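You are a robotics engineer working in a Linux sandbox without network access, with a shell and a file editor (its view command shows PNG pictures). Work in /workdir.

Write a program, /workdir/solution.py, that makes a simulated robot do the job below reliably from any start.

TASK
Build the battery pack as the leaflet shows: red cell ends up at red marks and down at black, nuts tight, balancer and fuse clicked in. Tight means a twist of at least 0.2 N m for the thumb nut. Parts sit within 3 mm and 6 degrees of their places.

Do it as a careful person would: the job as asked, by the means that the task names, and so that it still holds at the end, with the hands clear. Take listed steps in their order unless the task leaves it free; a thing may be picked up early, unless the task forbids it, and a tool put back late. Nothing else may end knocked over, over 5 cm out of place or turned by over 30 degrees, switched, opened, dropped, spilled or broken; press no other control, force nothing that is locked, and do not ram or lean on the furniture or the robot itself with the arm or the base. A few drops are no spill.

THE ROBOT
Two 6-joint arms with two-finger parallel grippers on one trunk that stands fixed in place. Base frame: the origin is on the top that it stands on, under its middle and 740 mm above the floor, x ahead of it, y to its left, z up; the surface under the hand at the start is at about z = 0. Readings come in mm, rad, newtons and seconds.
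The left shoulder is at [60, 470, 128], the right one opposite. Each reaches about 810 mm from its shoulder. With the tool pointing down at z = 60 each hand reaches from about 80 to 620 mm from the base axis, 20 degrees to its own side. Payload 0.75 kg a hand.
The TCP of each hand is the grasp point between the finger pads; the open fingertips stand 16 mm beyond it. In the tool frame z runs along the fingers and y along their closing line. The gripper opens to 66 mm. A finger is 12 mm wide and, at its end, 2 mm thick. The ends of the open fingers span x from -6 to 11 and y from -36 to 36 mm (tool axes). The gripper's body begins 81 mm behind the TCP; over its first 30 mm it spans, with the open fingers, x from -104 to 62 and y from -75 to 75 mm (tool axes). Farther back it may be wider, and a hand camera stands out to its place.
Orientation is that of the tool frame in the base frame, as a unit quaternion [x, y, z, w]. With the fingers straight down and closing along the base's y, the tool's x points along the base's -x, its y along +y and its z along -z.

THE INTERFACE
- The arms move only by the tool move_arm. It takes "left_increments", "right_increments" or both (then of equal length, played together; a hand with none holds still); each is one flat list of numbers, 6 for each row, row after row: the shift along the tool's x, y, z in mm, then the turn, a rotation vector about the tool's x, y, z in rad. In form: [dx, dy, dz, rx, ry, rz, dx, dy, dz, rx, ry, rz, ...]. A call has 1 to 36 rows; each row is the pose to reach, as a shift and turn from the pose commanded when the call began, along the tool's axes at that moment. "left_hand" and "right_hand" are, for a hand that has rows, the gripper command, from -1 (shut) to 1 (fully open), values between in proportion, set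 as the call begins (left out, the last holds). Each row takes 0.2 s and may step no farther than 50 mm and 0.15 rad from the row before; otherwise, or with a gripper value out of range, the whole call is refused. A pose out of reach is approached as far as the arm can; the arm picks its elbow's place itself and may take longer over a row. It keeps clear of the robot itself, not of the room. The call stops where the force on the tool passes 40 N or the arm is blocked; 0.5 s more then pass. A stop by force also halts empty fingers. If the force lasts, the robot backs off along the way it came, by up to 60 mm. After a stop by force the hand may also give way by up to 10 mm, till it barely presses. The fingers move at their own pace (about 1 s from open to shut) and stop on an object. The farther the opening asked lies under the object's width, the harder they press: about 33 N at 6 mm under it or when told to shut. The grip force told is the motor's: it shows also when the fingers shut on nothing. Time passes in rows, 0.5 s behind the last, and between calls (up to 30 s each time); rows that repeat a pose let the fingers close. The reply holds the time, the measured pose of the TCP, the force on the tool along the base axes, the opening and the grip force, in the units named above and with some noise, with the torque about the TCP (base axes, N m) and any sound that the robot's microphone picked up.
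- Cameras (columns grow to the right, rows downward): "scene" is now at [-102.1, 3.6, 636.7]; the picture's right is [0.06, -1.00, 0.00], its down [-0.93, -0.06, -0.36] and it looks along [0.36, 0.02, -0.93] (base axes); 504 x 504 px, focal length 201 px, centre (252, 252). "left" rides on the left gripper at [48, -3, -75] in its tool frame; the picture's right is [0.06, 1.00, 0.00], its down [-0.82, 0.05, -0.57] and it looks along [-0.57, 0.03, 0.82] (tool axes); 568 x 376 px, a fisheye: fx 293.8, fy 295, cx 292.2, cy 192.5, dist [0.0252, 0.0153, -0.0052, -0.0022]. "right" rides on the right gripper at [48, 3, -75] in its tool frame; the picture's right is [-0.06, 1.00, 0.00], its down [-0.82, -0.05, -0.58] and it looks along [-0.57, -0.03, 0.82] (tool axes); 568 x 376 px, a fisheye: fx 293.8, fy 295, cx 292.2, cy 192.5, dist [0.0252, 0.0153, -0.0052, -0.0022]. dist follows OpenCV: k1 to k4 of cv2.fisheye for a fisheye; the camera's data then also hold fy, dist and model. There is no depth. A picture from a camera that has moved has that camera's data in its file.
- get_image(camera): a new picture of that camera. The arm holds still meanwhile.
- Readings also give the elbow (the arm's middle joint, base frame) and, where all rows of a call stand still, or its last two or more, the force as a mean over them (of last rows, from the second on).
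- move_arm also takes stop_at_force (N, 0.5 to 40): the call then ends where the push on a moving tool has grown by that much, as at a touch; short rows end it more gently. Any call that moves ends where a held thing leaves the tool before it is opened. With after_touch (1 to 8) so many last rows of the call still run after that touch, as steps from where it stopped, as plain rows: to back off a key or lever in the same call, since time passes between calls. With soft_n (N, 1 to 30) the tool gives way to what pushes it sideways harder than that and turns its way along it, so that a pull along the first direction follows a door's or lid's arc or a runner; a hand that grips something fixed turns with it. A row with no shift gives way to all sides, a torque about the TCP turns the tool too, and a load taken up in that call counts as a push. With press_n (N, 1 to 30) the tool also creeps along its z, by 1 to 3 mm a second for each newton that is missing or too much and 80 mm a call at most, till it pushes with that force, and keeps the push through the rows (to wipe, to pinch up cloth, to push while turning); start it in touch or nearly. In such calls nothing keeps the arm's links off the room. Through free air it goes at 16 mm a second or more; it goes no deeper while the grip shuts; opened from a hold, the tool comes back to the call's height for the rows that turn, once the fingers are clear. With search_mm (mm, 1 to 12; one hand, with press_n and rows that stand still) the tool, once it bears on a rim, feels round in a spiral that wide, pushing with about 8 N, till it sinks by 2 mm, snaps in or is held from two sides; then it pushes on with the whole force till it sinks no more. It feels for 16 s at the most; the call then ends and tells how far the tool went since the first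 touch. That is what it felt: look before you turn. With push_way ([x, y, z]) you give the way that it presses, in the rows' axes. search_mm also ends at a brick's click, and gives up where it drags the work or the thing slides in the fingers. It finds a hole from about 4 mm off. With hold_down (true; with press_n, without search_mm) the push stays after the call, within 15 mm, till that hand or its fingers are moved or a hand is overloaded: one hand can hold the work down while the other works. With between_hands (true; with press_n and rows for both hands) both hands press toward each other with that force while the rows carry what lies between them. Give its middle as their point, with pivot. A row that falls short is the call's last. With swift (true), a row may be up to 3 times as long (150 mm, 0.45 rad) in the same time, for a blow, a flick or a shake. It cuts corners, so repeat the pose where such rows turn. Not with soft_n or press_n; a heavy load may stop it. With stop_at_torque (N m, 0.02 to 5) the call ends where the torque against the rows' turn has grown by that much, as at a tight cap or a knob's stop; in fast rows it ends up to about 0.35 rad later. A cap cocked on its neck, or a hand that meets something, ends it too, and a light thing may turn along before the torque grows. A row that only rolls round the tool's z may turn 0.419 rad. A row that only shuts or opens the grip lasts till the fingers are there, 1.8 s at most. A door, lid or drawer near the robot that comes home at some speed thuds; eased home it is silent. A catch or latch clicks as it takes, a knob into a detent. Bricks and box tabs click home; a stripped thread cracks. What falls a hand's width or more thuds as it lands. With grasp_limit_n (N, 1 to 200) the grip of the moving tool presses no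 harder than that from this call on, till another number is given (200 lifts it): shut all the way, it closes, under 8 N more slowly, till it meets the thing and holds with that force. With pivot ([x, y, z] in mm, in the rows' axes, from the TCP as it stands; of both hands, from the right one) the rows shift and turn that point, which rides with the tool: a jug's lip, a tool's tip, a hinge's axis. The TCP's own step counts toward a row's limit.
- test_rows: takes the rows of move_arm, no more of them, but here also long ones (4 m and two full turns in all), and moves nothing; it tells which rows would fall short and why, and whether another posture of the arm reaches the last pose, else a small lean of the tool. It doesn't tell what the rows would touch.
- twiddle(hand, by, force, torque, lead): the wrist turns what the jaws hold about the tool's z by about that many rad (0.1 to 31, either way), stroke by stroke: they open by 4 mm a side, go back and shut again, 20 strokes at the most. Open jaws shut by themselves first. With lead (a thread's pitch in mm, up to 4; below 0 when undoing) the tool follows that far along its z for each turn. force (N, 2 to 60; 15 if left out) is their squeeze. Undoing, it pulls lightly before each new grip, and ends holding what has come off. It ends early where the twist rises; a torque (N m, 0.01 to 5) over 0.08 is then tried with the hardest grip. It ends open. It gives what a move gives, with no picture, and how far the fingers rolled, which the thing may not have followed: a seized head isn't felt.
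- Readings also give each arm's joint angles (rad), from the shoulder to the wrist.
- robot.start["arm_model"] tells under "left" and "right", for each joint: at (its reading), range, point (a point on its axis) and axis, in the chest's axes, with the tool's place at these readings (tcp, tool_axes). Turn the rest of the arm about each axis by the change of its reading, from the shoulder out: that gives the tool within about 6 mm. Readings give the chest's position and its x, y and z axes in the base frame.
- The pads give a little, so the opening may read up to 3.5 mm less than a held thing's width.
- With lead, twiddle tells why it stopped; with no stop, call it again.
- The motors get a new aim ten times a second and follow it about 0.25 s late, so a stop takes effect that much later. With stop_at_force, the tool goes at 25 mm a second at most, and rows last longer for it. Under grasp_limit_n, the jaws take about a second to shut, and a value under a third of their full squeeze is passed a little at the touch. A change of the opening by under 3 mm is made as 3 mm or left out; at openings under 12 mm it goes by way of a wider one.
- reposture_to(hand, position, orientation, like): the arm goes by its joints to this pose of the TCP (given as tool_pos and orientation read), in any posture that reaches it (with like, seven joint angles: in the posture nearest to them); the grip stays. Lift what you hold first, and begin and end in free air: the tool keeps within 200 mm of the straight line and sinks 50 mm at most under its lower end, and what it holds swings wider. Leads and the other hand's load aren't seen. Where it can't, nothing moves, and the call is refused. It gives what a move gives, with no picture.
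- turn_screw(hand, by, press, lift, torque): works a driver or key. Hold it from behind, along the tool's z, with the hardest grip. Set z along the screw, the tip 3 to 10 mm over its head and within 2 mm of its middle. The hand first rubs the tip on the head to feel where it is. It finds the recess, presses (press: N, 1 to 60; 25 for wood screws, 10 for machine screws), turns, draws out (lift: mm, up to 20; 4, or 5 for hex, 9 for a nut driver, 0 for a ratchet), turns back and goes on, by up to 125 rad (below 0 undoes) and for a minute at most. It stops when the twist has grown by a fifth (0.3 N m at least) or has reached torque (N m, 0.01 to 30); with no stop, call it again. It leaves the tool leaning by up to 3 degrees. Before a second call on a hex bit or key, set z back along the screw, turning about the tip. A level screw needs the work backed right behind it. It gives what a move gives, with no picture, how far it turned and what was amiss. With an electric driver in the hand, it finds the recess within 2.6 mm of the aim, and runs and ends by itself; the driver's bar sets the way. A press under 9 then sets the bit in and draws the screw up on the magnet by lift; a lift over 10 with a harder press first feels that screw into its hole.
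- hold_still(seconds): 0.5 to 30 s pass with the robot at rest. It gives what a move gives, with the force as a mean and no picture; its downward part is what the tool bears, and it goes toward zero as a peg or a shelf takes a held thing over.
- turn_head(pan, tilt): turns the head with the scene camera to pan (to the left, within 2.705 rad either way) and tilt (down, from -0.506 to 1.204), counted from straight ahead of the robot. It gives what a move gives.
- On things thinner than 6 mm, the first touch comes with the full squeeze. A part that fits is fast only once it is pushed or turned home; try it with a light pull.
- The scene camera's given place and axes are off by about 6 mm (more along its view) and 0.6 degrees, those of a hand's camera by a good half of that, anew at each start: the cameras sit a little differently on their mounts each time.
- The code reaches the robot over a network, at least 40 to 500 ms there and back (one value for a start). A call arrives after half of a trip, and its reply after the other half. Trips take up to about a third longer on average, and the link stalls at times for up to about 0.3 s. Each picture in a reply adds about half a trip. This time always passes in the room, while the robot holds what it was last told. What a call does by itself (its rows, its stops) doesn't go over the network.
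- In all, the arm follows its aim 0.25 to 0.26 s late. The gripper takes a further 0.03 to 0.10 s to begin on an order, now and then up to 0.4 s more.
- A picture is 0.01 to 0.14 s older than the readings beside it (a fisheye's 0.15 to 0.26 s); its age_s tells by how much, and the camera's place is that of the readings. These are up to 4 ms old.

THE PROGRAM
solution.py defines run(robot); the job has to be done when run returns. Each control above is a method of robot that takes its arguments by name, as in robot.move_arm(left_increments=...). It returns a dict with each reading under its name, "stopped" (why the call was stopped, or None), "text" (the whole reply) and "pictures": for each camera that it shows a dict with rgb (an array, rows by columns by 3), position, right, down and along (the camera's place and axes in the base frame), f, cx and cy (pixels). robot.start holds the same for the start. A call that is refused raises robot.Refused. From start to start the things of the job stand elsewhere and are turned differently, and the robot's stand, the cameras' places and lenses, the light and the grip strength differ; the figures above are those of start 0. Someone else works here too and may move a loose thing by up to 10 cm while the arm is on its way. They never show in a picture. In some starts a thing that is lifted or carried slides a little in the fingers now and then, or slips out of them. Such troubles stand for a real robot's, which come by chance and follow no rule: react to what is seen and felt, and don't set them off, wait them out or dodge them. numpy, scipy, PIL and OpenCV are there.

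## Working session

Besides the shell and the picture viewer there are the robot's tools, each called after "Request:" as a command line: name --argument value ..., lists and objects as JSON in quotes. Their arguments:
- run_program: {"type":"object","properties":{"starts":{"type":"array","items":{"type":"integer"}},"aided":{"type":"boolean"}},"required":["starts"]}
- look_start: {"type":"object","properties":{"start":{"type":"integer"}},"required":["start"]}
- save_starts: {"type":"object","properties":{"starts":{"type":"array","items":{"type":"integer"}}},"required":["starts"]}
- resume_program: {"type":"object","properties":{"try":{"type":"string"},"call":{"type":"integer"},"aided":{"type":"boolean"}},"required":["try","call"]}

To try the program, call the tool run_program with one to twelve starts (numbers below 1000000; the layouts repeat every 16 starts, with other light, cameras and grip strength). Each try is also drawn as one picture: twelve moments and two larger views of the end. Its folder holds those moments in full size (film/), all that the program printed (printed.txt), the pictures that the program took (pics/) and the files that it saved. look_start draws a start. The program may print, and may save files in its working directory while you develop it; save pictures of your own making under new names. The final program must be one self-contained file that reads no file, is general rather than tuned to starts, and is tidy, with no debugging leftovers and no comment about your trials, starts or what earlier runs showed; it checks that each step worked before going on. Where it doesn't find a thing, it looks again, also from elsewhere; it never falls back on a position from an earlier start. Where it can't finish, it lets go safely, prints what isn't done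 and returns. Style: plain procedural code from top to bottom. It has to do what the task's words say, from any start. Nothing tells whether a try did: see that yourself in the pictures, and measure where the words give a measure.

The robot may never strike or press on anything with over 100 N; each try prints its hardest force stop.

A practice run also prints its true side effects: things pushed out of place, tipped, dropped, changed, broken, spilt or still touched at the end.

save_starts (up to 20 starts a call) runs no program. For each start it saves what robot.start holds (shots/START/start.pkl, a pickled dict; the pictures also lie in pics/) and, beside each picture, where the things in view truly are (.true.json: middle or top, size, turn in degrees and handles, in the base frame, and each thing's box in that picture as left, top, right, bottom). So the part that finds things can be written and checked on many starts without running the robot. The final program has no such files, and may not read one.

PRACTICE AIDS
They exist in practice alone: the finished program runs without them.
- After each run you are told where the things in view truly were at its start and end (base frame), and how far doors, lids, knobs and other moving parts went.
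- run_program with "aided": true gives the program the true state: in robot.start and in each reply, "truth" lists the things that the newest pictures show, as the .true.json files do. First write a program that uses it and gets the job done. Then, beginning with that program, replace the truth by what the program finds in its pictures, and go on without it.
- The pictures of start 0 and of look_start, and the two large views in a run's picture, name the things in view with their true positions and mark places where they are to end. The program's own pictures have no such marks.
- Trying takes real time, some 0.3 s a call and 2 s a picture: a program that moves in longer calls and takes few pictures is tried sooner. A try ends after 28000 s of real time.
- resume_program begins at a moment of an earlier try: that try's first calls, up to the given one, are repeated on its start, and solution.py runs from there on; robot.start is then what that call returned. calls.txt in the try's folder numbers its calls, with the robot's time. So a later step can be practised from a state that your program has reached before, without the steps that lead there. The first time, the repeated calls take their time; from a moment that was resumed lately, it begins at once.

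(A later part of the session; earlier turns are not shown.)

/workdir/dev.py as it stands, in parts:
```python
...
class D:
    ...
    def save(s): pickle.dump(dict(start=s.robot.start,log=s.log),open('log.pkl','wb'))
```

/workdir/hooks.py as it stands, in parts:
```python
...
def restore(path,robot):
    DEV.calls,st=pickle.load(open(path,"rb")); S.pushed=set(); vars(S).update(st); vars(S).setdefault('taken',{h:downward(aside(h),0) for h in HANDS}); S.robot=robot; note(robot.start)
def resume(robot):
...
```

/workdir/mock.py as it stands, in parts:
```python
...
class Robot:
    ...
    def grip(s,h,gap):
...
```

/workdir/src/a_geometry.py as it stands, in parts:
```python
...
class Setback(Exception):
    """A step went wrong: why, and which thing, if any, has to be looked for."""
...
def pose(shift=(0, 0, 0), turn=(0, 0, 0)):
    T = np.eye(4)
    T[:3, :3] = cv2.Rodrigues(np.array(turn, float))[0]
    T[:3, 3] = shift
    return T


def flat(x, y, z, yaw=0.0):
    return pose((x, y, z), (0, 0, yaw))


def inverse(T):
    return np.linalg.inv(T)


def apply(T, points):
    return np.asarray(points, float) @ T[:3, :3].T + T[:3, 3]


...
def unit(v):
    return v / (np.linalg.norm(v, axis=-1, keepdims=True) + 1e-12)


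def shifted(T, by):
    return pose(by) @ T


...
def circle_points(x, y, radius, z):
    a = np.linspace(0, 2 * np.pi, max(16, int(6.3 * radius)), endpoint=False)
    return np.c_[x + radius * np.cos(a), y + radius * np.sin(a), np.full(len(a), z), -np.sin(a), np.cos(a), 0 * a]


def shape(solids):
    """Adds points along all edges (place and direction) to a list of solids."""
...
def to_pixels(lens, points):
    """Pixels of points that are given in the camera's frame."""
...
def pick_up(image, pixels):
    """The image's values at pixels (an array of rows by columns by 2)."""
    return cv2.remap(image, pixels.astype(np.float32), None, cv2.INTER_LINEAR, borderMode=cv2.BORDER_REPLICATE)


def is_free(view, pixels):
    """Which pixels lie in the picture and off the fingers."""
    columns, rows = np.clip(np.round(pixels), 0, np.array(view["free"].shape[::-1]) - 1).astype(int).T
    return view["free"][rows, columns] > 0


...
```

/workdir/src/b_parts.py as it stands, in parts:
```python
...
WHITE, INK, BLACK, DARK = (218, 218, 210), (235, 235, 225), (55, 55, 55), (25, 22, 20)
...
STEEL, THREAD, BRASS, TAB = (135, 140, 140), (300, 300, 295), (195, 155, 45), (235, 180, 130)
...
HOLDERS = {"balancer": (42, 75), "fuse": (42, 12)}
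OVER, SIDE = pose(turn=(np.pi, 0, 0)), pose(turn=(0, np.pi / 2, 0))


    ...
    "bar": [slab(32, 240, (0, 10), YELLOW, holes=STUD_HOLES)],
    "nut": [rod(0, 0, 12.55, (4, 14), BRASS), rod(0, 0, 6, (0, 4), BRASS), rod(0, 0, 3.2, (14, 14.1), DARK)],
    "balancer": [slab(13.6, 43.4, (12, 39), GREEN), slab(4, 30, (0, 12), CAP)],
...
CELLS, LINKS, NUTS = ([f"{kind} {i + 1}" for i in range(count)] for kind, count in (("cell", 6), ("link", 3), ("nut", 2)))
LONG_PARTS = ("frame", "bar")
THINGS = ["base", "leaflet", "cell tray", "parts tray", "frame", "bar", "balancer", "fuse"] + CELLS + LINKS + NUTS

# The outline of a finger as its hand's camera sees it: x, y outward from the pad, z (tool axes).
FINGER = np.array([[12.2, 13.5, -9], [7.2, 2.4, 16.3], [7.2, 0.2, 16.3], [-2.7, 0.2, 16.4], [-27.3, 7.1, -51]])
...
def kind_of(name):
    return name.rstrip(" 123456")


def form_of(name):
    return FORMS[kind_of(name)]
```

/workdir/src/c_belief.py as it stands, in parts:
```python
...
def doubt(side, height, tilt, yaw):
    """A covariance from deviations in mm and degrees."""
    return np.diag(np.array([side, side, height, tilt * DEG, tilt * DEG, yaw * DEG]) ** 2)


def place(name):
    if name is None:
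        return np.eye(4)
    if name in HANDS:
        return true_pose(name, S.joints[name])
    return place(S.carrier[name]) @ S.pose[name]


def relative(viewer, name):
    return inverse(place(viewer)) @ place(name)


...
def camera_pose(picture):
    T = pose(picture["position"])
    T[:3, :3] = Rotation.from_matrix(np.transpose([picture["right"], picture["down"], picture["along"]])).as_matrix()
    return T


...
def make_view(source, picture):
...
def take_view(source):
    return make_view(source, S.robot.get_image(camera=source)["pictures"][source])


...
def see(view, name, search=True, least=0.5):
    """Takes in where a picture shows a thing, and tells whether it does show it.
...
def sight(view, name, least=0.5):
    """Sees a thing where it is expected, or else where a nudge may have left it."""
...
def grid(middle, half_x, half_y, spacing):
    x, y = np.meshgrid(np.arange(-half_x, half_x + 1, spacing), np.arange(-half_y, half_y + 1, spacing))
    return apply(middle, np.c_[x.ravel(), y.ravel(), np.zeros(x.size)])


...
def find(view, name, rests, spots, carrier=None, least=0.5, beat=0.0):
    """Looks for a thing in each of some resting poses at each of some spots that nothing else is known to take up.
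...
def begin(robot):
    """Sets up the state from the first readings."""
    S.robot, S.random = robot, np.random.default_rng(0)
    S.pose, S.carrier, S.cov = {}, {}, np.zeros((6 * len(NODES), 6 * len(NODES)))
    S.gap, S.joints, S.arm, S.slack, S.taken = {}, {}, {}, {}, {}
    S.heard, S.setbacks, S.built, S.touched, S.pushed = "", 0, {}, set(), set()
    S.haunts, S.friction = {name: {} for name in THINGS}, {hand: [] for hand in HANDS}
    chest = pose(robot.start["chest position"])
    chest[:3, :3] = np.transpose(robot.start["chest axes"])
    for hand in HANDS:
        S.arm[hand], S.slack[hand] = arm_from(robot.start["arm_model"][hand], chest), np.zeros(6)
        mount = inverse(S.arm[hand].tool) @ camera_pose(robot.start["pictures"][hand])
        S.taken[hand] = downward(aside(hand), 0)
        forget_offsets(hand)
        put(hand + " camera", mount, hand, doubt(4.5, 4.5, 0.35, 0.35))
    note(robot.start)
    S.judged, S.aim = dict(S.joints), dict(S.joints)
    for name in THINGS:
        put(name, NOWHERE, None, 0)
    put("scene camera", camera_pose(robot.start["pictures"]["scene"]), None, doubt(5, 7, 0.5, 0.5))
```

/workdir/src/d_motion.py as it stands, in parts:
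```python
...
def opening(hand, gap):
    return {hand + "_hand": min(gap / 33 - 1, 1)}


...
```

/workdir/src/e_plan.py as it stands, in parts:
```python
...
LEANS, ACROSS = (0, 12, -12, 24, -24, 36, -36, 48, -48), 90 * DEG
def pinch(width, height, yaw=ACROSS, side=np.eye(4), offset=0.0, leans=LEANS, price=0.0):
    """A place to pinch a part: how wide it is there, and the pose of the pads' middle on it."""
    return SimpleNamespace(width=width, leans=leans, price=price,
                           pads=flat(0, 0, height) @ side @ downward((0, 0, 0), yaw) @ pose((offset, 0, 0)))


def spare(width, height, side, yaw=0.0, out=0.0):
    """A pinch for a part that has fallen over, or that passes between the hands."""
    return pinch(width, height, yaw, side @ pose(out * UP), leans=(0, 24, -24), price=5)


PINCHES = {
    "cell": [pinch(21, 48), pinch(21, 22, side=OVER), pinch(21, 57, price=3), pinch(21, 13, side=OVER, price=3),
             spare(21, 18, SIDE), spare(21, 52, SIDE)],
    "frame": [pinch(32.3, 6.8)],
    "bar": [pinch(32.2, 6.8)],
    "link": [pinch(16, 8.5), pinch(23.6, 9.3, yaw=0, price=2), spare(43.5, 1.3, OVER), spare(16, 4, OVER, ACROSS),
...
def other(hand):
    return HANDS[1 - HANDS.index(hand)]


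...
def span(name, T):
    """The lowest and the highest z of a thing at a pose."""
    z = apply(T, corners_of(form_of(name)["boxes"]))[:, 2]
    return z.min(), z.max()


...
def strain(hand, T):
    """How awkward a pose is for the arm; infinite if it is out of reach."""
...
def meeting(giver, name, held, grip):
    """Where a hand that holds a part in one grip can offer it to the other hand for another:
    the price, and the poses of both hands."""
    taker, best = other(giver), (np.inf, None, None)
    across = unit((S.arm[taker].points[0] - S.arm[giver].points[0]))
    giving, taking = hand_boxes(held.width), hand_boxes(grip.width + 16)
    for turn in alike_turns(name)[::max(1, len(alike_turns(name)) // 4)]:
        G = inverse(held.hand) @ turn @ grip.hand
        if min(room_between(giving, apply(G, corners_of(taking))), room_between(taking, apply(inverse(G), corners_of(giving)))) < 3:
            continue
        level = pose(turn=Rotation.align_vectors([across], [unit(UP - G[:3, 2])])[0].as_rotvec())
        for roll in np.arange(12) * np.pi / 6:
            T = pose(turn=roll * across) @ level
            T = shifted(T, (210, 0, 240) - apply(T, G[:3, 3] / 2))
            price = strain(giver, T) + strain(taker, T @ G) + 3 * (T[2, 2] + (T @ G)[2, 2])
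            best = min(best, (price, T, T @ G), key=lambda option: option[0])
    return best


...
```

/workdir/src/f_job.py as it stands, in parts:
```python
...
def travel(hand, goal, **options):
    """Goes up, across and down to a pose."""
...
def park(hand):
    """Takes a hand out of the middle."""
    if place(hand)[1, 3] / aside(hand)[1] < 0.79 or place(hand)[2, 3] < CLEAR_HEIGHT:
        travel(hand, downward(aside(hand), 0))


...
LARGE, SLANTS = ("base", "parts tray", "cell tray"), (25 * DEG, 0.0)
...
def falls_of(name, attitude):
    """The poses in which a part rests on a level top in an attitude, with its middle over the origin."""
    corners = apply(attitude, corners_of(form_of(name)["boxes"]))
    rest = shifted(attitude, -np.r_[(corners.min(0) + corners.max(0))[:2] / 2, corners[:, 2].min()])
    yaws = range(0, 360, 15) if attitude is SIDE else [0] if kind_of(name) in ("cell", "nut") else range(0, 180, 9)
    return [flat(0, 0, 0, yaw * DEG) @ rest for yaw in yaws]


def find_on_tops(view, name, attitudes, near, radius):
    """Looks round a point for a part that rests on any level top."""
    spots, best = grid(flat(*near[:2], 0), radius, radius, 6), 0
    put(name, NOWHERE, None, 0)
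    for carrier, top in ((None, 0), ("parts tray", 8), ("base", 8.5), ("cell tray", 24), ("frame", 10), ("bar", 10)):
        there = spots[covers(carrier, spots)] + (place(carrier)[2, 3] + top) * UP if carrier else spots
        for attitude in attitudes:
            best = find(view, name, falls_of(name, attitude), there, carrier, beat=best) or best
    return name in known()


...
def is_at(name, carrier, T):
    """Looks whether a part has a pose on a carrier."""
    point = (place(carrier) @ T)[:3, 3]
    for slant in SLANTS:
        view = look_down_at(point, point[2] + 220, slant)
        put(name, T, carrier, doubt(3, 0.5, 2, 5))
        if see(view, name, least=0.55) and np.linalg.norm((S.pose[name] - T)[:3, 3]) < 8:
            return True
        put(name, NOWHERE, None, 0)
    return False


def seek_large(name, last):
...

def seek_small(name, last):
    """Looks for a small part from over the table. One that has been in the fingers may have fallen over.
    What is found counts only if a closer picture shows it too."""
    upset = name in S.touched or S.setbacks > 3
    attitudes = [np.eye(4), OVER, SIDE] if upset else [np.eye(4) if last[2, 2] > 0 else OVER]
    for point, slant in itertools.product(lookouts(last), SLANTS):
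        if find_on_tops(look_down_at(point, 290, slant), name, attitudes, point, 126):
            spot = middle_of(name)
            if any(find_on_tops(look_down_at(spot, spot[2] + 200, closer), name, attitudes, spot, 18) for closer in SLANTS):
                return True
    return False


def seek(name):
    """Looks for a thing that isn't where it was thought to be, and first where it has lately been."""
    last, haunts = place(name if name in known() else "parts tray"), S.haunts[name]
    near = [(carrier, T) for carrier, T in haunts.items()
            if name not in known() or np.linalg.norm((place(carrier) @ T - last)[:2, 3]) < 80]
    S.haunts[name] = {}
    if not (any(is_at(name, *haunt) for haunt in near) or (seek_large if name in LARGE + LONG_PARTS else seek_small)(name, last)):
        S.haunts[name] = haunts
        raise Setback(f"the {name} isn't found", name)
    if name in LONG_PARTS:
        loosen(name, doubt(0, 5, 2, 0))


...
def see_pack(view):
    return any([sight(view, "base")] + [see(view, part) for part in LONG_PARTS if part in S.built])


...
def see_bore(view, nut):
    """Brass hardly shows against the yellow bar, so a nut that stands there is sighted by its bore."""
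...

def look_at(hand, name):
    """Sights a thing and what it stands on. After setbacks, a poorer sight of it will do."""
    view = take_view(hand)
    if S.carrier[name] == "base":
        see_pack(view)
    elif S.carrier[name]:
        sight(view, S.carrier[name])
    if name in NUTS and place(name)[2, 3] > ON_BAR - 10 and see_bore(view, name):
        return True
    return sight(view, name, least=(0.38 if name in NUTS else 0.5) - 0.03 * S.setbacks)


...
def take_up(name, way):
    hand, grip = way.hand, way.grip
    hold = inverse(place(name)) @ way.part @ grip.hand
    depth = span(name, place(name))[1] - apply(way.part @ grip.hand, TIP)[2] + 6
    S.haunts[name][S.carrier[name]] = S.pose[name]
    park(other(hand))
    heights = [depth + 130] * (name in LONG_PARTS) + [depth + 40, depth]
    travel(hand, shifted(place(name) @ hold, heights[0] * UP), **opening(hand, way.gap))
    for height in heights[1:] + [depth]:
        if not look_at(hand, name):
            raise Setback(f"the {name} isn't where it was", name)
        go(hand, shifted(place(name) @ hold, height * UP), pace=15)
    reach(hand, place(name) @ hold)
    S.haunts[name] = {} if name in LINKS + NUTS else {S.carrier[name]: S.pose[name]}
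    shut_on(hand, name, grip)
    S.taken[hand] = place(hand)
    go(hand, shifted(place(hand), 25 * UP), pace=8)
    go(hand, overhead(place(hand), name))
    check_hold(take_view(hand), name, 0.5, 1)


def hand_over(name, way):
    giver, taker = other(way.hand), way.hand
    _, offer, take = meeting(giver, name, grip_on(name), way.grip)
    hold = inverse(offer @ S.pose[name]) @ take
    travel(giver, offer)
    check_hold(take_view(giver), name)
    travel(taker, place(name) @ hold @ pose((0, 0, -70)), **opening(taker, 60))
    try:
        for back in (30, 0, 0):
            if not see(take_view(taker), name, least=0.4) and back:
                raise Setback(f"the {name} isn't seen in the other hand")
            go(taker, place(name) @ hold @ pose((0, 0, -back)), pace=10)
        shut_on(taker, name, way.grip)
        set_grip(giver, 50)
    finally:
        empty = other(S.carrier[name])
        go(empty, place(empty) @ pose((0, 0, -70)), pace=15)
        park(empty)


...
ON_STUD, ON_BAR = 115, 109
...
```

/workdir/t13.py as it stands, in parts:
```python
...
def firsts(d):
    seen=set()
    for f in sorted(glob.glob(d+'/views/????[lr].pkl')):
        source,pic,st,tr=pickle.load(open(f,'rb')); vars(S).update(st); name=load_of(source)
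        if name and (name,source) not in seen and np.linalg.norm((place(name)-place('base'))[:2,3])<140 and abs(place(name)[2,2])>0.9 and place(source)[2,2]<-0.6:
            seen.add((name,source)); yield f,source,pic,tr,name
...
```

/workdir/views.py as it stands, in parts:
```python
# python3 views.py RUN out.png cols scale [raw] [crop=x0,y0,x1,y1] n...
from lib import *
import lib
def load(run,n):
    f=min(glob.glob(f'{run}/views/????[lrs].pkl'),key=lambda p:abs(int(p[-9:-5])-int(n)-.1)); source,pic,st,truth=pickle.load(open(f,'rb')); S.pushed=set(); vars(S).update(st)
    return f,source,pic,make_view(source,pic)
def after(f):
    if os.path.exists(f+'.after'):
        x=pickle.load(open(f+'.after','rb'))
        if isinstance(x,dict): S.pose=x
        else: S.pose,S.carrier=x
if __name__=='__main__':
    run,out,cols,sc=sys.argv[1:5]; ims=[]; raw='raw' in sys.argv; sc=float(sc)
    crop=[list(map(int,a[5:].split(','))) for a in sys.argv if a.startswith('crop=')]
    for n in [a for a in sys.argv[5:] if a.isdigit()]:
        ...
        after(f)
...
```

View /workdir/v/out.png

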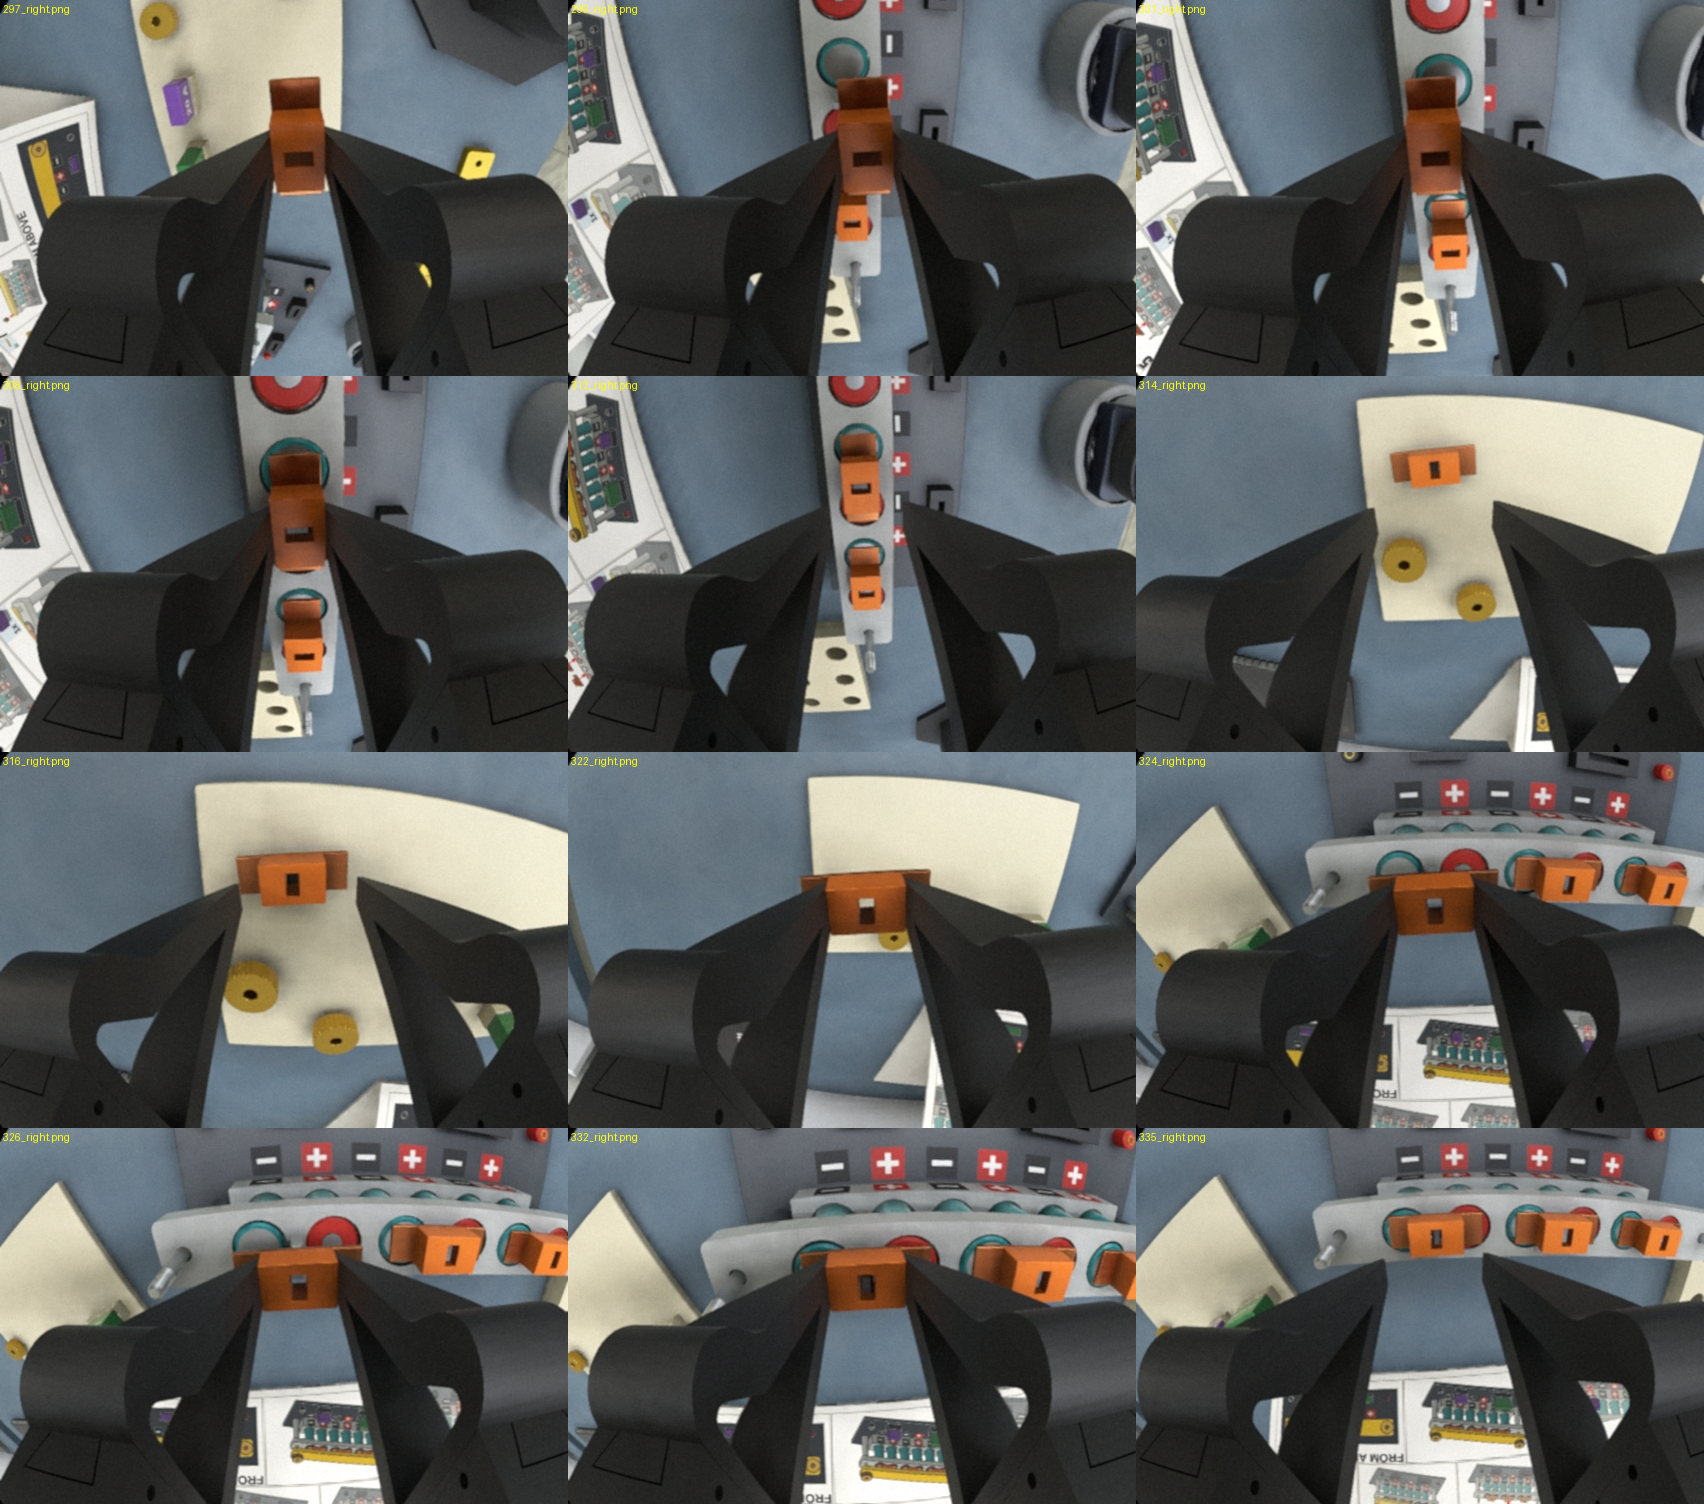

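```bash
cd /workdir; python3 - <<'EOF'
from PIL import Image, ImageDraw
import glob
fs=sorted(glob.glob('runs/032_start75/pics/*.png'),key=lambda f:int(f.split('/')[-1].split('_')[0]))
fs=[f for f in fs if int(f.split('/')[-1].split('_')[0])>=336][:12]
ims=[]
for f in fs:
    im=Image.open(f).convert('RGB').resize((450,298)); ImageDraw.Draw(im).text((3,3),f.split('/')[-1],fill=(255,255,0)); ims.append(im)
W=3; H=(len(ims)+W-1)//W
out=Image.new('RGB',(W*450,H*298))
for i,im in enumerate(ims): out.paste(im,((i%W)*450,(i//W)*298))
out.save('v/out.png')
EOF
sed -n 370,385p src/f_job.py; cat runs/032_start75/pics/355_*.json | head -c 900
```

```text
def fetch(name, seat):
    """Gets a part into a hand that can put it in its seat, and returns that hand."""
    for _ in range(4):
        ways = plan(name, seat)
        if not ways:
            if S.carrier[name] in HANDS:
                set_down(S.carrier[name])
            raise Setback(f"no grip gets the {name} to its place", name)
        if S.carrier[name] not in HANDS:
            take_up(name, ways[0])
        elif len(ways) == 1:
            return ways[0].hand
        else:
            hand_over(name, ways[1])
    raise Setback(f"the {name} doesn't come to hand")
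{"position": [-6.5, -184.9, 339.4], "right": [0.0643, 0.9979, -0.0097], "down": [0.9385, -0.0572, 0.3406], "along": [0.3392, -0.031, -0.9402], "f": 293.8, "cx": 292.2, "cy": 192.5, "fy": 295.0, "dist": [0.0252, 0.0153, -0.0052, -0.0022], "model": "fisheye", "age_s": 0.176}
```

View /workdir/v/out.png

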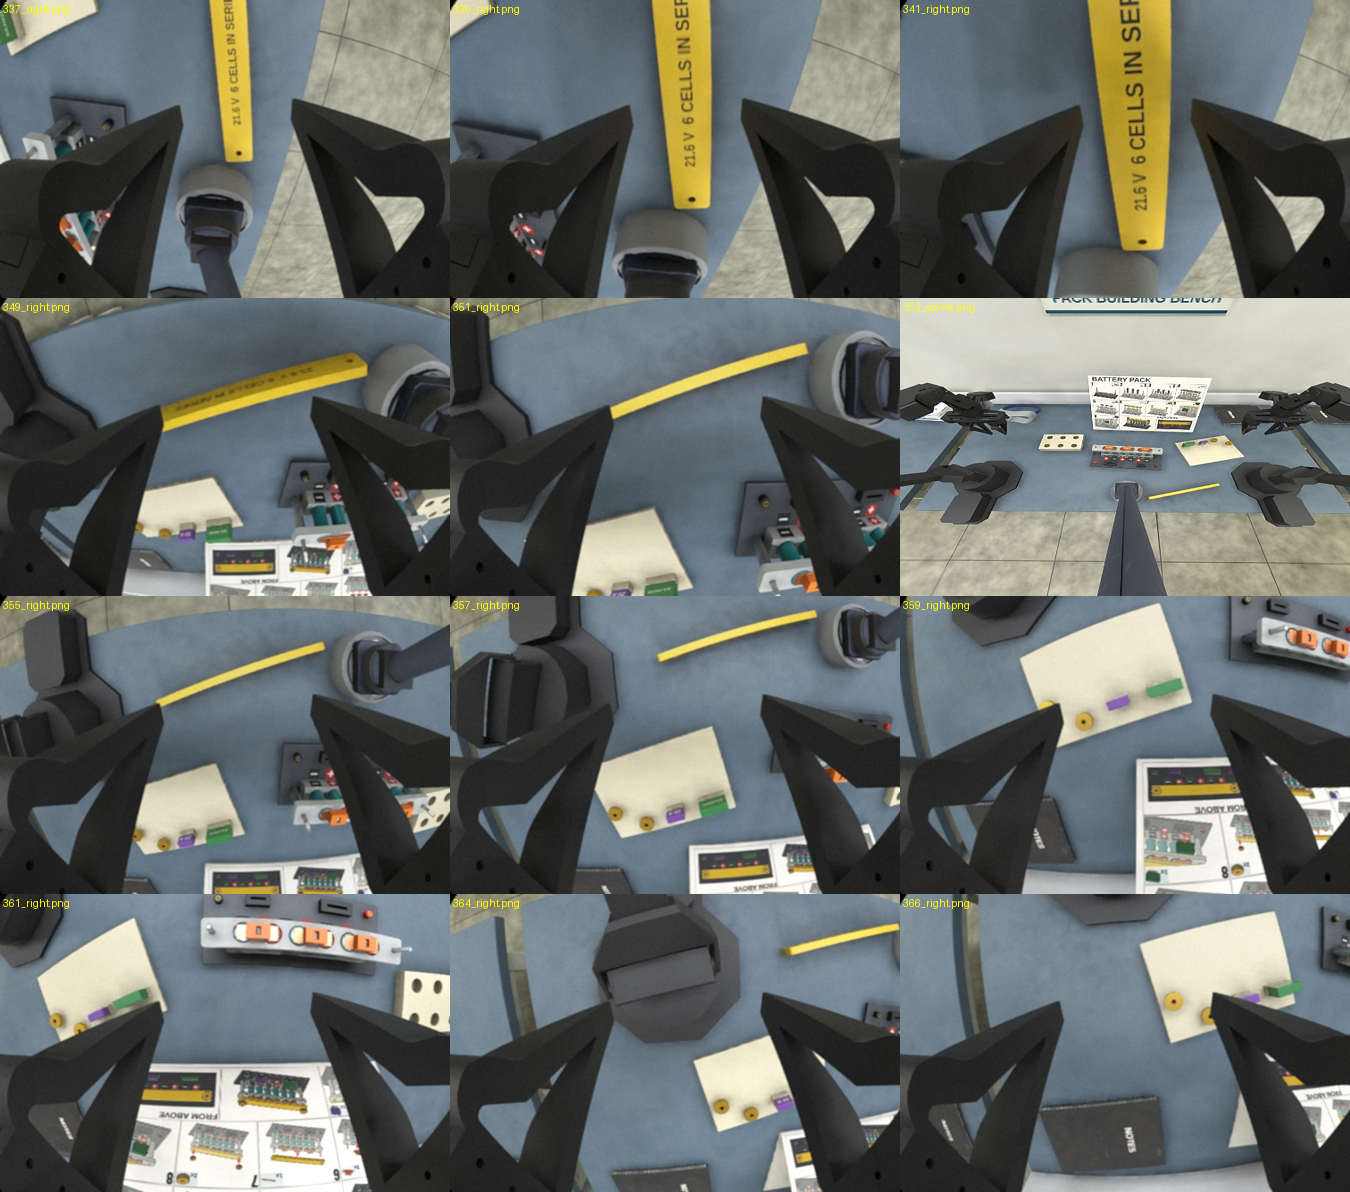

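```bash
cd /workdir; export OMP_NUM_THREADS=1; python3 - <<'EOF'
import re
p='src/b_parts.py'; s=open(p).read()
s=s.replace('''    "nut": [rod(0, 0, 12.55, (4, 14), BRASS), rod(0, 0, 6, (0, 4), BRASS), rod(0, 0, 3.2, (14, 14.1), DARK)],''',
'''    "nut": [rod(0, 0, 12.55, (4, 14), BRASS), rod(0, 0, 8, (0, 4), BRASS),
            rod(0, 0, 3.2, (14, 14.1), DARK), rod(0, 0, 3.2, (-0.11, -0.1), DARK)],''')
open(p,'w').write(s)
EOF
cat > t51.py <<'EOF'
# roughness of the nut's and bar's faces
from views import *
from PIL import Image
def lines(kind,z):
    if kind=='nut': return np.stack([circle_points(0,0,3.9,0)[:,:3]*r/3.9+z*UP for r in np.arange(5.4,10.5,0.5)],1)
    return np.stack([np.c_[np.full(41,x),np.arange(-60,61,3),np.full(41,z)] for x in np.arange(-9,9.1,1.0)],1)
def rough(view,name,z):
    px=to_pixels(view,apply(relative(view['camera'],name),lines(kind_of(name),z)))
    free=is_free(view,px.reshape(-1,2)).reshape(px.shape[:2]).all(1)
    if free.sum()<5: return None
    I=np.log(pick_up(view['image'],px[free]).mean(2)+5)
    return [np.percentile(abs(I[:,4:]+I[:,:-4]-2*I[:,2:-2]).max(1),q) for q in(50,75)]
def loose_view(f,gap=60):
    load('runs/031_start52',300)
    pic=json.load(open(f.replace('.png','.json'))); pic['rgb']=np.array(Image.open(f).convert('RGB')); src=f.split('_')[-1][:-4]
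    S.gap[src]=gap; v=make_view(src,pic)
    for n in THINGS: put(n,NOWHERE,None,0)
    put(src+' camera',camera_pose(pic),None,doubt(3,3,2,2)); return v
if __name__=='__main__':
    for n in (399,401,403,412,414,416,433,435,437,387,389,518,520):
        v=loose_view(glob.glob(f'runs/032_start71/pics/{n}_*.png')[0],40 if n not in(399,412,433) else 66)
        near=place(v['camera'])[:3,3]; out=[]
        for A in (np.eye(4),OVER,SIDE):
            put('nut 1',NOWHERE,None,0)
            r=find(v,'nut 1',falls_of('nut 1',A),grid(flat(*near[:2],0 if 390<n<500 else 8),90,90,4))
            out.append((round(r,1),np.round(rough(v,'nut 1',14 if A[2,2]>0 else 0),3) if r and A is not SIDE else None))
        print(n,round(near[2]),out)
    res={'nut':[],'bar':[]}
    for run in sorted(glob.glob('runs/031_*')):
        for f in sorted(glob.glob(run+'/views/????[lr].pkl')):
            source,pic,st,truth=pickle.load(open(f,'rb')); vars(S).update(st)
            names=[n for n in NUTS+['bar'] if 95<np.linalg.norm(relative(source+' camera',n)[:3,3])<230 and S.carrier[n] not in HANDS and relative(source+' camera',n)[2,3]>80 and n not in S.built]
            if not names: continue
            v=make_view(source,pic); after(f)
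            for n in names:
                if n=='bar' and any(S.carrier[m]=='base' for m in NUTS): continue
                r=rough(v,n,14 if n!='bar' else 10)
                if r: res[kind_of(n)].append(r+[np.linalg.norm(relative(source+' camera',n)[:3,3]),int(run[-2:]),int(f[-9:-5])])
    for k,a in res.items():
        a=np.array(a); print(k,len(a),np.percentile(a[:,:2],[0,5,50,95,99,100],axis=0).T.round(3)); np.set_printoptions(precision=3); print(a[np.argsort(a[:,0])][-8:] if k=='nut' else a[np.argsort(a[:,0])][:5])
EOF
time python3 t51.py
```

```text
399 214 [(np.float64(55.6), array([0.11, 0.15], dtype=float32)), (np.float64(71.6), array([0.07, 0.12], dtype=float32)), (np.float64(20.6), None)]
401 155 [(np.float64(64.6), array([0.17, 0.26], dtype=float32)), (np.float64(67.6), array([0.16, 0.24], dtype=float32)), (0, None)]
403 111 [(np.float64(58.8), array([0.36, 0.65], dtype=float32)), (np.float64(61.0), array([0.21, 0.53], dtype=float32)), (0, None)]
412 214 [(np.float64(52.0), array([0.12, 0.17], dtype=float32)), (np.float64(71.8), array([0.06, 0.13], dtype=float32)), (np.float64(13.8), None)]
414 153 [(np.float64(64.6), array([0.17, 0.24], dtype=float32)), (np.float64(72.6), array([0.18, 0.25], dtype=float32)), (0, None)]
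416 110 [(np.float64(57.6), array([0.4 , 0.64], dtype=float32)), (np.float64(82.4), array([0.19, 0.55], dtype=float32)), (0, None)]
433 213 [(np.float64(55.0), array([0.09, 0.12], dtype=float32)), (np.float64(65.2), array([0.07, 0.09], dtype=float32)), (np.float64(16.6), None)]
435 152 [(np.float64(58.2), array([0.16, 0.24], dtype=float32)), (np.float64(68.4), array([0.16, 0.26], dtype=float32)), (0, None)]
437 108 [(np.float64(60.8), array([0.27, 0.5 ], dtype=float32)), (np.float64(54.8), array([0.21, 0.52], dtype=float32)), (0, None)]Traceback (most recent call last):
  File "/workdir/t51.py", line 26, in <module>
    out.append((round(r,1),np.round(rough(v,'nut 1',14 if A[2,2]>0 else 0),3) if r and A is not SIDE else None))
                           ~~~~~~~~^^^^^^^^^^^^^^^^^^^^^^^^^^^^^^^^^^^^^^^^^^
    return _wrapfunc(a, 'round', decimals=decimals, out=out)
    return _wrapit(obj, method, *args, **kwds)
    result = getattr(arr, method)(*args, **kwds)
TypeError: unsupported operand type(s) for *: 'NoneType' and 'float'

real	1m7.048s
user	1m4.588s
sys	0m3.263s
```

Request:
save_starts --starts '[71,75]'

```text
shots/71: start.pkl, pics/000_scene.true.json, pics/000_right.true.json, pics/000_left.true.json
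shots/75: start.pkl, pics/000_scene.true.json, pics/000_right.true.json, pics/000_left.true.json
```

```bash
cd /workdir; export OMP_NUM_THREADS=1; sed -i 's/for n in (399,401,403,412,414,416,433,435,437,387,389,518,520)/for n in (387,389,518,520)/; s/np.round(rough(v,.nut 1.,14 if A\[2,2\]>0 else 0),3)/rough(v,"nut 1",14 if A[2,2]>0 else 0)/; s/,40 if n not in/,44 if n not in/' t51.py; time python3 t51.py | sed 's/np.float..//g'
```

```text
387 163 [((18.6), [(0.032087803), (0.043687582)]), ((13.0), None), (0, None)]
389 121 [((23.2), [(0.043034554), (0.04733205)]), ((14.0), None), ((3.2), None)]
518 161 [(0, None), (0, None), (0, None)]
520 120 [((17.0), [(0.043771267), (0.056134462)]), (0, None), (0, None)]
nut 197 [[0.01 0.01 0.02 0.05 0.1  0.26]
 [0.01 0.01 0.03 0.07 0.19 0.43]]
[[  0.057   0.081 125.564  63.    329.   ]
 [  0.057   0.075 119.633  57.    322.   ]
 [  0.058   0.065 126.72   62.    303.   ]
 [  0.067   0.092 119.899  55.    436.   ]
 [  0.075   0.09  126.04   63.    421.   ]
 [  0.096   0.187 224.662  59.    677.   ]
 [  0.101   0.193 216.278  59.    367.   ]
 [  0.255   0.434 145.912  59.    364.   ]]
bar 55 [[0.022 0.343 0.7   0.996 1.064 1.109]
 [0.025 0.439 1.186 1.675 1.845 1.885]]
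[[  0.022   0.025 229.547  56.    321.   ]
 [  0.033   0.042 111.451  56.    319.   ]
 [  0.338   0.54  204.882  61.    252.   ]
 [  0.346   0.439 185.745  52.    234.   ]
 [  0.358   0.439 218.485  61.    236.   ]]
real	0m43.309s
user	0m37.273s
sys	0m3.465s
```

```bash
cd /workdir; export OMP_NUM_THREADS=1; python3 - <<'EOF'
def sub(p,a,b):
    s=open(p).read(); assert s.count(a)==1,(p,a,s.count(a)); open(p,'w').write(s.replace(a,b))
p='src/b_parts.py'
sub(p,'''OVER, SIDE = pose(turn=(np.pi, 0, 0)), pose(turn=(0, np.pi / 2, 0))
''','''OVER, SIDE, ON_PEGS = pose(turn=(np.pi, 0, 0)), pose(turn=(0, np.pi / 2, 0)), pose(turn=(0, 132 * DEG, 0))
''')
sub(p,'''# The outline of a finger''','''# Lines across the hub on a nut's underside and across the lettering on the bar's top; their other faces are plain.
MARKS = {"nut": circle_points(0, 0, 4, 0)[:, None, :3] * np.arange(5.4, 10.5, 0.5)[:, None] / 4,
         "bar": np.array([[(x, y, 10) for x in range(-9, 10)] for y in range(-60, 61, 3)], float)}

# The outline of a finger''')
p='src/e_plan.py'
sub(p,'''def spare(width, height, side, yaw=0.0, out=0.0):
    """A pinch for a part that has fallen over, or that passes between the hands."""
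    return pinch(width, height, yaw, side @ pose(out * UP), leans=(0, 24, -24), price=5)


PINCHES''','''def spare(width, height, side, yaw=0.0, out=0.0, offset=0.0):
    """A pinch for a part that has fallen over, or that passes between the hands."""
    return pinch(width, height, yaw, side @ pose(out * UP), offset, leans=(0, 24, -24), price=5)


OFF_MIDDLE = ([spare(32.2, 3.2, OVER, ACROSS, offset=offset) for offset in (20, -20)]
              + [spare(10, 5, SIDE, yaw, 9, offset) for yaw in (ACROSS, -ACROSS) for offset in (40, -40)])
PINCHES''')
sub(p,'''    "frame": [pinch(32.3, 6.8)],
    "bar": [pinch(32.2, 6.8)],''','''    "frame": [pinch(32.3, 6.8)] + OFF_MIDDLE,
    "bar": [pinch(32.2, 6.8)] + OFF_MIDDLE,''')
sub(p,'''            price = strain(giver, T) + strain(taker, T @ G) + 3 * (T[2, 2] + (T @ G)[2, 2])
''','''            price = strain(giver, T) + strain(taker, T @ G) + 3 * (T[2, 2] + (T @ G)[2, 2])
            price += 0.1 * max(0, 170 - span(name, T @ inverse(held.hand))[0])
''')
p='src/c_belief.py'
sub(p,'''S.heard, S.setbacks, S.built, S.touched, S.pushed = "", 0, {}, set(), set()''','''S.heard, S.setbacks, S.built, S.touched, S.fallen, S.pushed = "", 0, {}, set(), set(), set()''')
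p='src/f_job.py'
sub(p,'''    yaws = range(0, 360, 15) if attitude is SIDE else [0] if kind_of(name) in ("cell", "nut") else range(0, 180, 9)
''','''    yaws = range(0, 360, 15) if abs(attitude[2, 2]) < 0.9 else [0] if name in CELLS + NUTS else range(0, 180, 9)
''')
sub(p,'''        for attitude in attitudes:
            best = find(view''','''        for attitude in attitudes if carrier != name else ():
            best = find(view''')
sub(p,'''def seek_small(name, last):
    """Looks for a small part from over the table.''','''def seek_part(name, last):
    """Looks for a part from over the table.''')
sub(p,'''    attitudes = [np.eye(4), OVER, SIDE] if upset else [np.eye(4) if last[2, 2] > 0 else OVER]
''','''    attitudes = [np.eye(4), OVER, SIDE] + [ON_PEGS] * (name == "frame") if upset else [np.eye(4) if last[2, 2] > 0 else OVER]
''')
sub(p,'''                return True
    return False


def seek(name):''','''                S.fallen |= {name} if upset else set()
                return True
    return False


def seek(name):''')
sub(p,'''    if not (any(is_at(name, *haunt) for haunt in near) or (seek_large if name in LARGE + LONG_PARTS else seek_small)(name, last)):
''','''    large = name in LARGE + LONG_PARTS and name not in S.touched
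    if not (any(is_at(name, *haunt) for haunt in near) or (seek_large if large else seek_part)(name, last)):
''')
sub(p,'''def look_at(hand, name):
    """Sights a thing and what it stands on. After setbacks, a poorer sight of it will do."""
    view = take_view(hand)
    if S.carrier[name] == "base":
        see_pack(view)
    elif S.carrier[name]:
        sight(view, S.carrier[name])
    if name in NUTS and place(name)[2, 3] > ON_BAR - 10 and see_bore(view, name):
        return True
    return sight(view, name, least=(0.38 if name in NUTS else 0.5) - 0.03 * S.setbacks)
''','''def check_face(view, name):
    """A fallen nut or bar has much the same outline either way up. The first close picture of one of its faces
    tells whether that is the marked one."""
    eye, lines = relative(name, view["camera"])[:3, 3], MARKS.get(kind_of(name))
    if name not in S.fallen or lines is None or np.linalg.norm(eye) > 150 or abs(unit(eye)[2]) < 0.5:
        return
    flip = pose(round(form_of(name)["high"][2] - 1) * UP) @ OVER
    facing = (eye[2] > 0) == (lines[0, 0, 2] > 0)
    pixels = to_pixels(view, apply(relative(view["camera"], name), lines if facing else apply(flip, lines)))
    pixels = pixels[[is_free(view, line).all() for line in pixels]]
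    if len(pixels) > 5:
        S.fallen.remove(name)
        light = np.log(pick_up(view["image"], pixels).mean(2) + 5)
        if facing != (np.median(abs(light[:, 4:] + light[:, :-4] - 2 * light[:, 2:-2]).max(1)) > 0.13):
            S.pose[name] = S.pose[name] @ flip
            raise Setback(f"the {name} is the other way up")


def look_at(hand, name):
    """Sights a thing and what it stands on. After setbacks, a poorer sight of it will do."""
    view = take_view(hand)
    if S.carrier[name] == "base":
        see_pack(view)
    elif S.carrier[name]:
        sight(view, S.carrier[name])
    seen = name in NUTS and place(name)[2, 3] > ON_BAR - 10 and see_bore(view, name)
    seen = seen or sight(view, name, least=(0.38 if name in NUTS else 0.5) - 0.03 * S.setbacks)
    if seen:
        check_face(view, name)
    return seen
''')
sub(p,'''            if not see(take_view(taker), name, least=0.4) and back:
                raise''','''            view = take_view(taker)
            if see(view, name, least=0.4):
                check_face(view, name)
            elif back:
                raise''')
sub(p,'''    S.haunts[name][S.carrier[name]] = S.pose[name]
    park(other(hand))
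    heights = [depth + 130] * (name in LONG_PARTS) + [depth + 40, depth]
    travel(hand, shifted(place(name) @ hold, heights[0] * UP), **opening(hand, way.gap))
    for height in heights[1:] + [depth]:
        if not look_at(hand, name):
            raise Setback(f"the {name} isn't where it was", name)
        go(hand, shifted(place(name) @ hold, height * UP), pace=15)
''','''    closing = (way.part @ grip.hand)[:3, 1]
    near = depth * (UP - closing * closing[2]) / (1 - closing[2] ** 2)
    stations = [near + 130 * UP] * (name in LONG_PARTS) + [near + 40 * UP, near]
    S.haunts[name][S.carrier[name]] = S.pose[name]
    park(other(hand))
    travel(hand, shifted(place(name) @ hold, stations[0]), **opening(hand, way.gap))
    for station in stations[1:] + [near]:
        if not look_at(hand, name):
            raise Setback(f"the {name} isn't where it was", name)
        go(hand, shifted(place(name) @ hold, station), pace=15)
''')
EOF
sed -i 's/S.pushed=set();/S.pushed=set(); S.fallen=set();/' hooks.py views.py; grep -n "seek_small" *.py src/*.py | cut -c1-80; cat t3.py
```

```text
solution_032.py:1315:def seek_small(name, last):
solution_032.py:1334:    if not (any(is_at(name, *haunt) for haunt in near) or (
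from lib import *
from t2 import truth_of
KN={'pack base':'base','cell frame':'frame','clamp bar':'bar','balancer module':'balancer','fuse':'fuse','round cell':'cell','cell link':'link','thumb nut':'nut','cell carrier':'cell tray','pack parts board':'parts tray'}
def setup(k):
    class R: start=pickle.load(open(f'shots/{k}/start.pkl','rb'))
    begin(R); cnt={}
    for t in truth_of(k)['things']:
        if t['name'] not in KN: continue
        kind=KN[t['name']]; cnt[kind]=cnt.get(kind,0)+1; n=kind+(f' {cnt[kind]}' if kind in('cell','link','nut') else '')
        T=flat(*t['centre'][:2],t['foot_top_z'][0],(t['yaw']+90)*DEG)
        if t['tilt']>90: T=flat(0,0,70)@T@OVER
        put(n,T,None,0)
    view=make_view('scene',R.start['pictures']['scene'])
    keep={n:S.pose[n] for n in THINGS[4:]}
    for n in ('parts tray','cell tray'):
        if n not in known():
            for m in keep: S.pose[m]=NOWHERE
            if n=='cell tray':
                for cell, hole in zip(CELLS, TRAY_HOLES): put(cell, flat(*hole, 5), "cell tray", 0)
            find(view,n,rests_of(n),TABLE_SPOTS,least=.5)
            for m in keep: put(m,keep[m],None,0)
            T=place(n); yaw=yaw_of(T)
            if n=='cell tray': S.pose[n]=flat(*np.mean([keep[c][:2,3] for c in CELLS],0),0,yaw)
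            else: yaw=yaw_of(keep['fuse']); S.pose[n]=flat(*keep['fuse'][:2,3],0,yaw)@flat(-42,-12,0)
    find(view, "leaflet", rests_of("leaflet"), grid(flat(380, 0, 0), 100, 260, 15), least=0.5)
if __name__=='__main__':
  for k in map(int,sys.argv[1:]):
    setup(k); t=time.time(); out=[]
    for kind,seat in STEPS:
        if seat is None: continue
        n=next_part(kind,seat); ways=plan(n,seat); s=kind[:3]+':'
        if not ways:
            grip=grips_of(n)[0]
            on_bar = [apply(place("base"), (ROW, y, ON_BAR)) for y in range(-60, 61, 20) if "bar" in S.built]
            for spot in sorted([*on_bar, *free_spots()], key=lambda spot: abs(spot[1]) - 2 * spot[2])[:150]:
                T = flat(*spot, np.pi / 2)
                if all(best_turn(hand, n, T, grip.hand, grip.width + 16)[0] < 4 for hand in HANDS): 
                    put(n,T,None,0); s+=f'relay({spot[0]:.0f},{spot[1]:.0f},{spot[2]:.0f})'; ways=plan(n,seat); break
        s+='>'.join(f"{w.hand[0]}{w.grip.width:.0f}/{w.grip.price:.0f}" for w in ways) if ways else 'NONE'
        out.append(s); put(n,seat,'base',0); S.built[n]=seat
    print(k,'leaflet' in known(),' '.join(out),round(time.time()-t,1),flush=True)
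```

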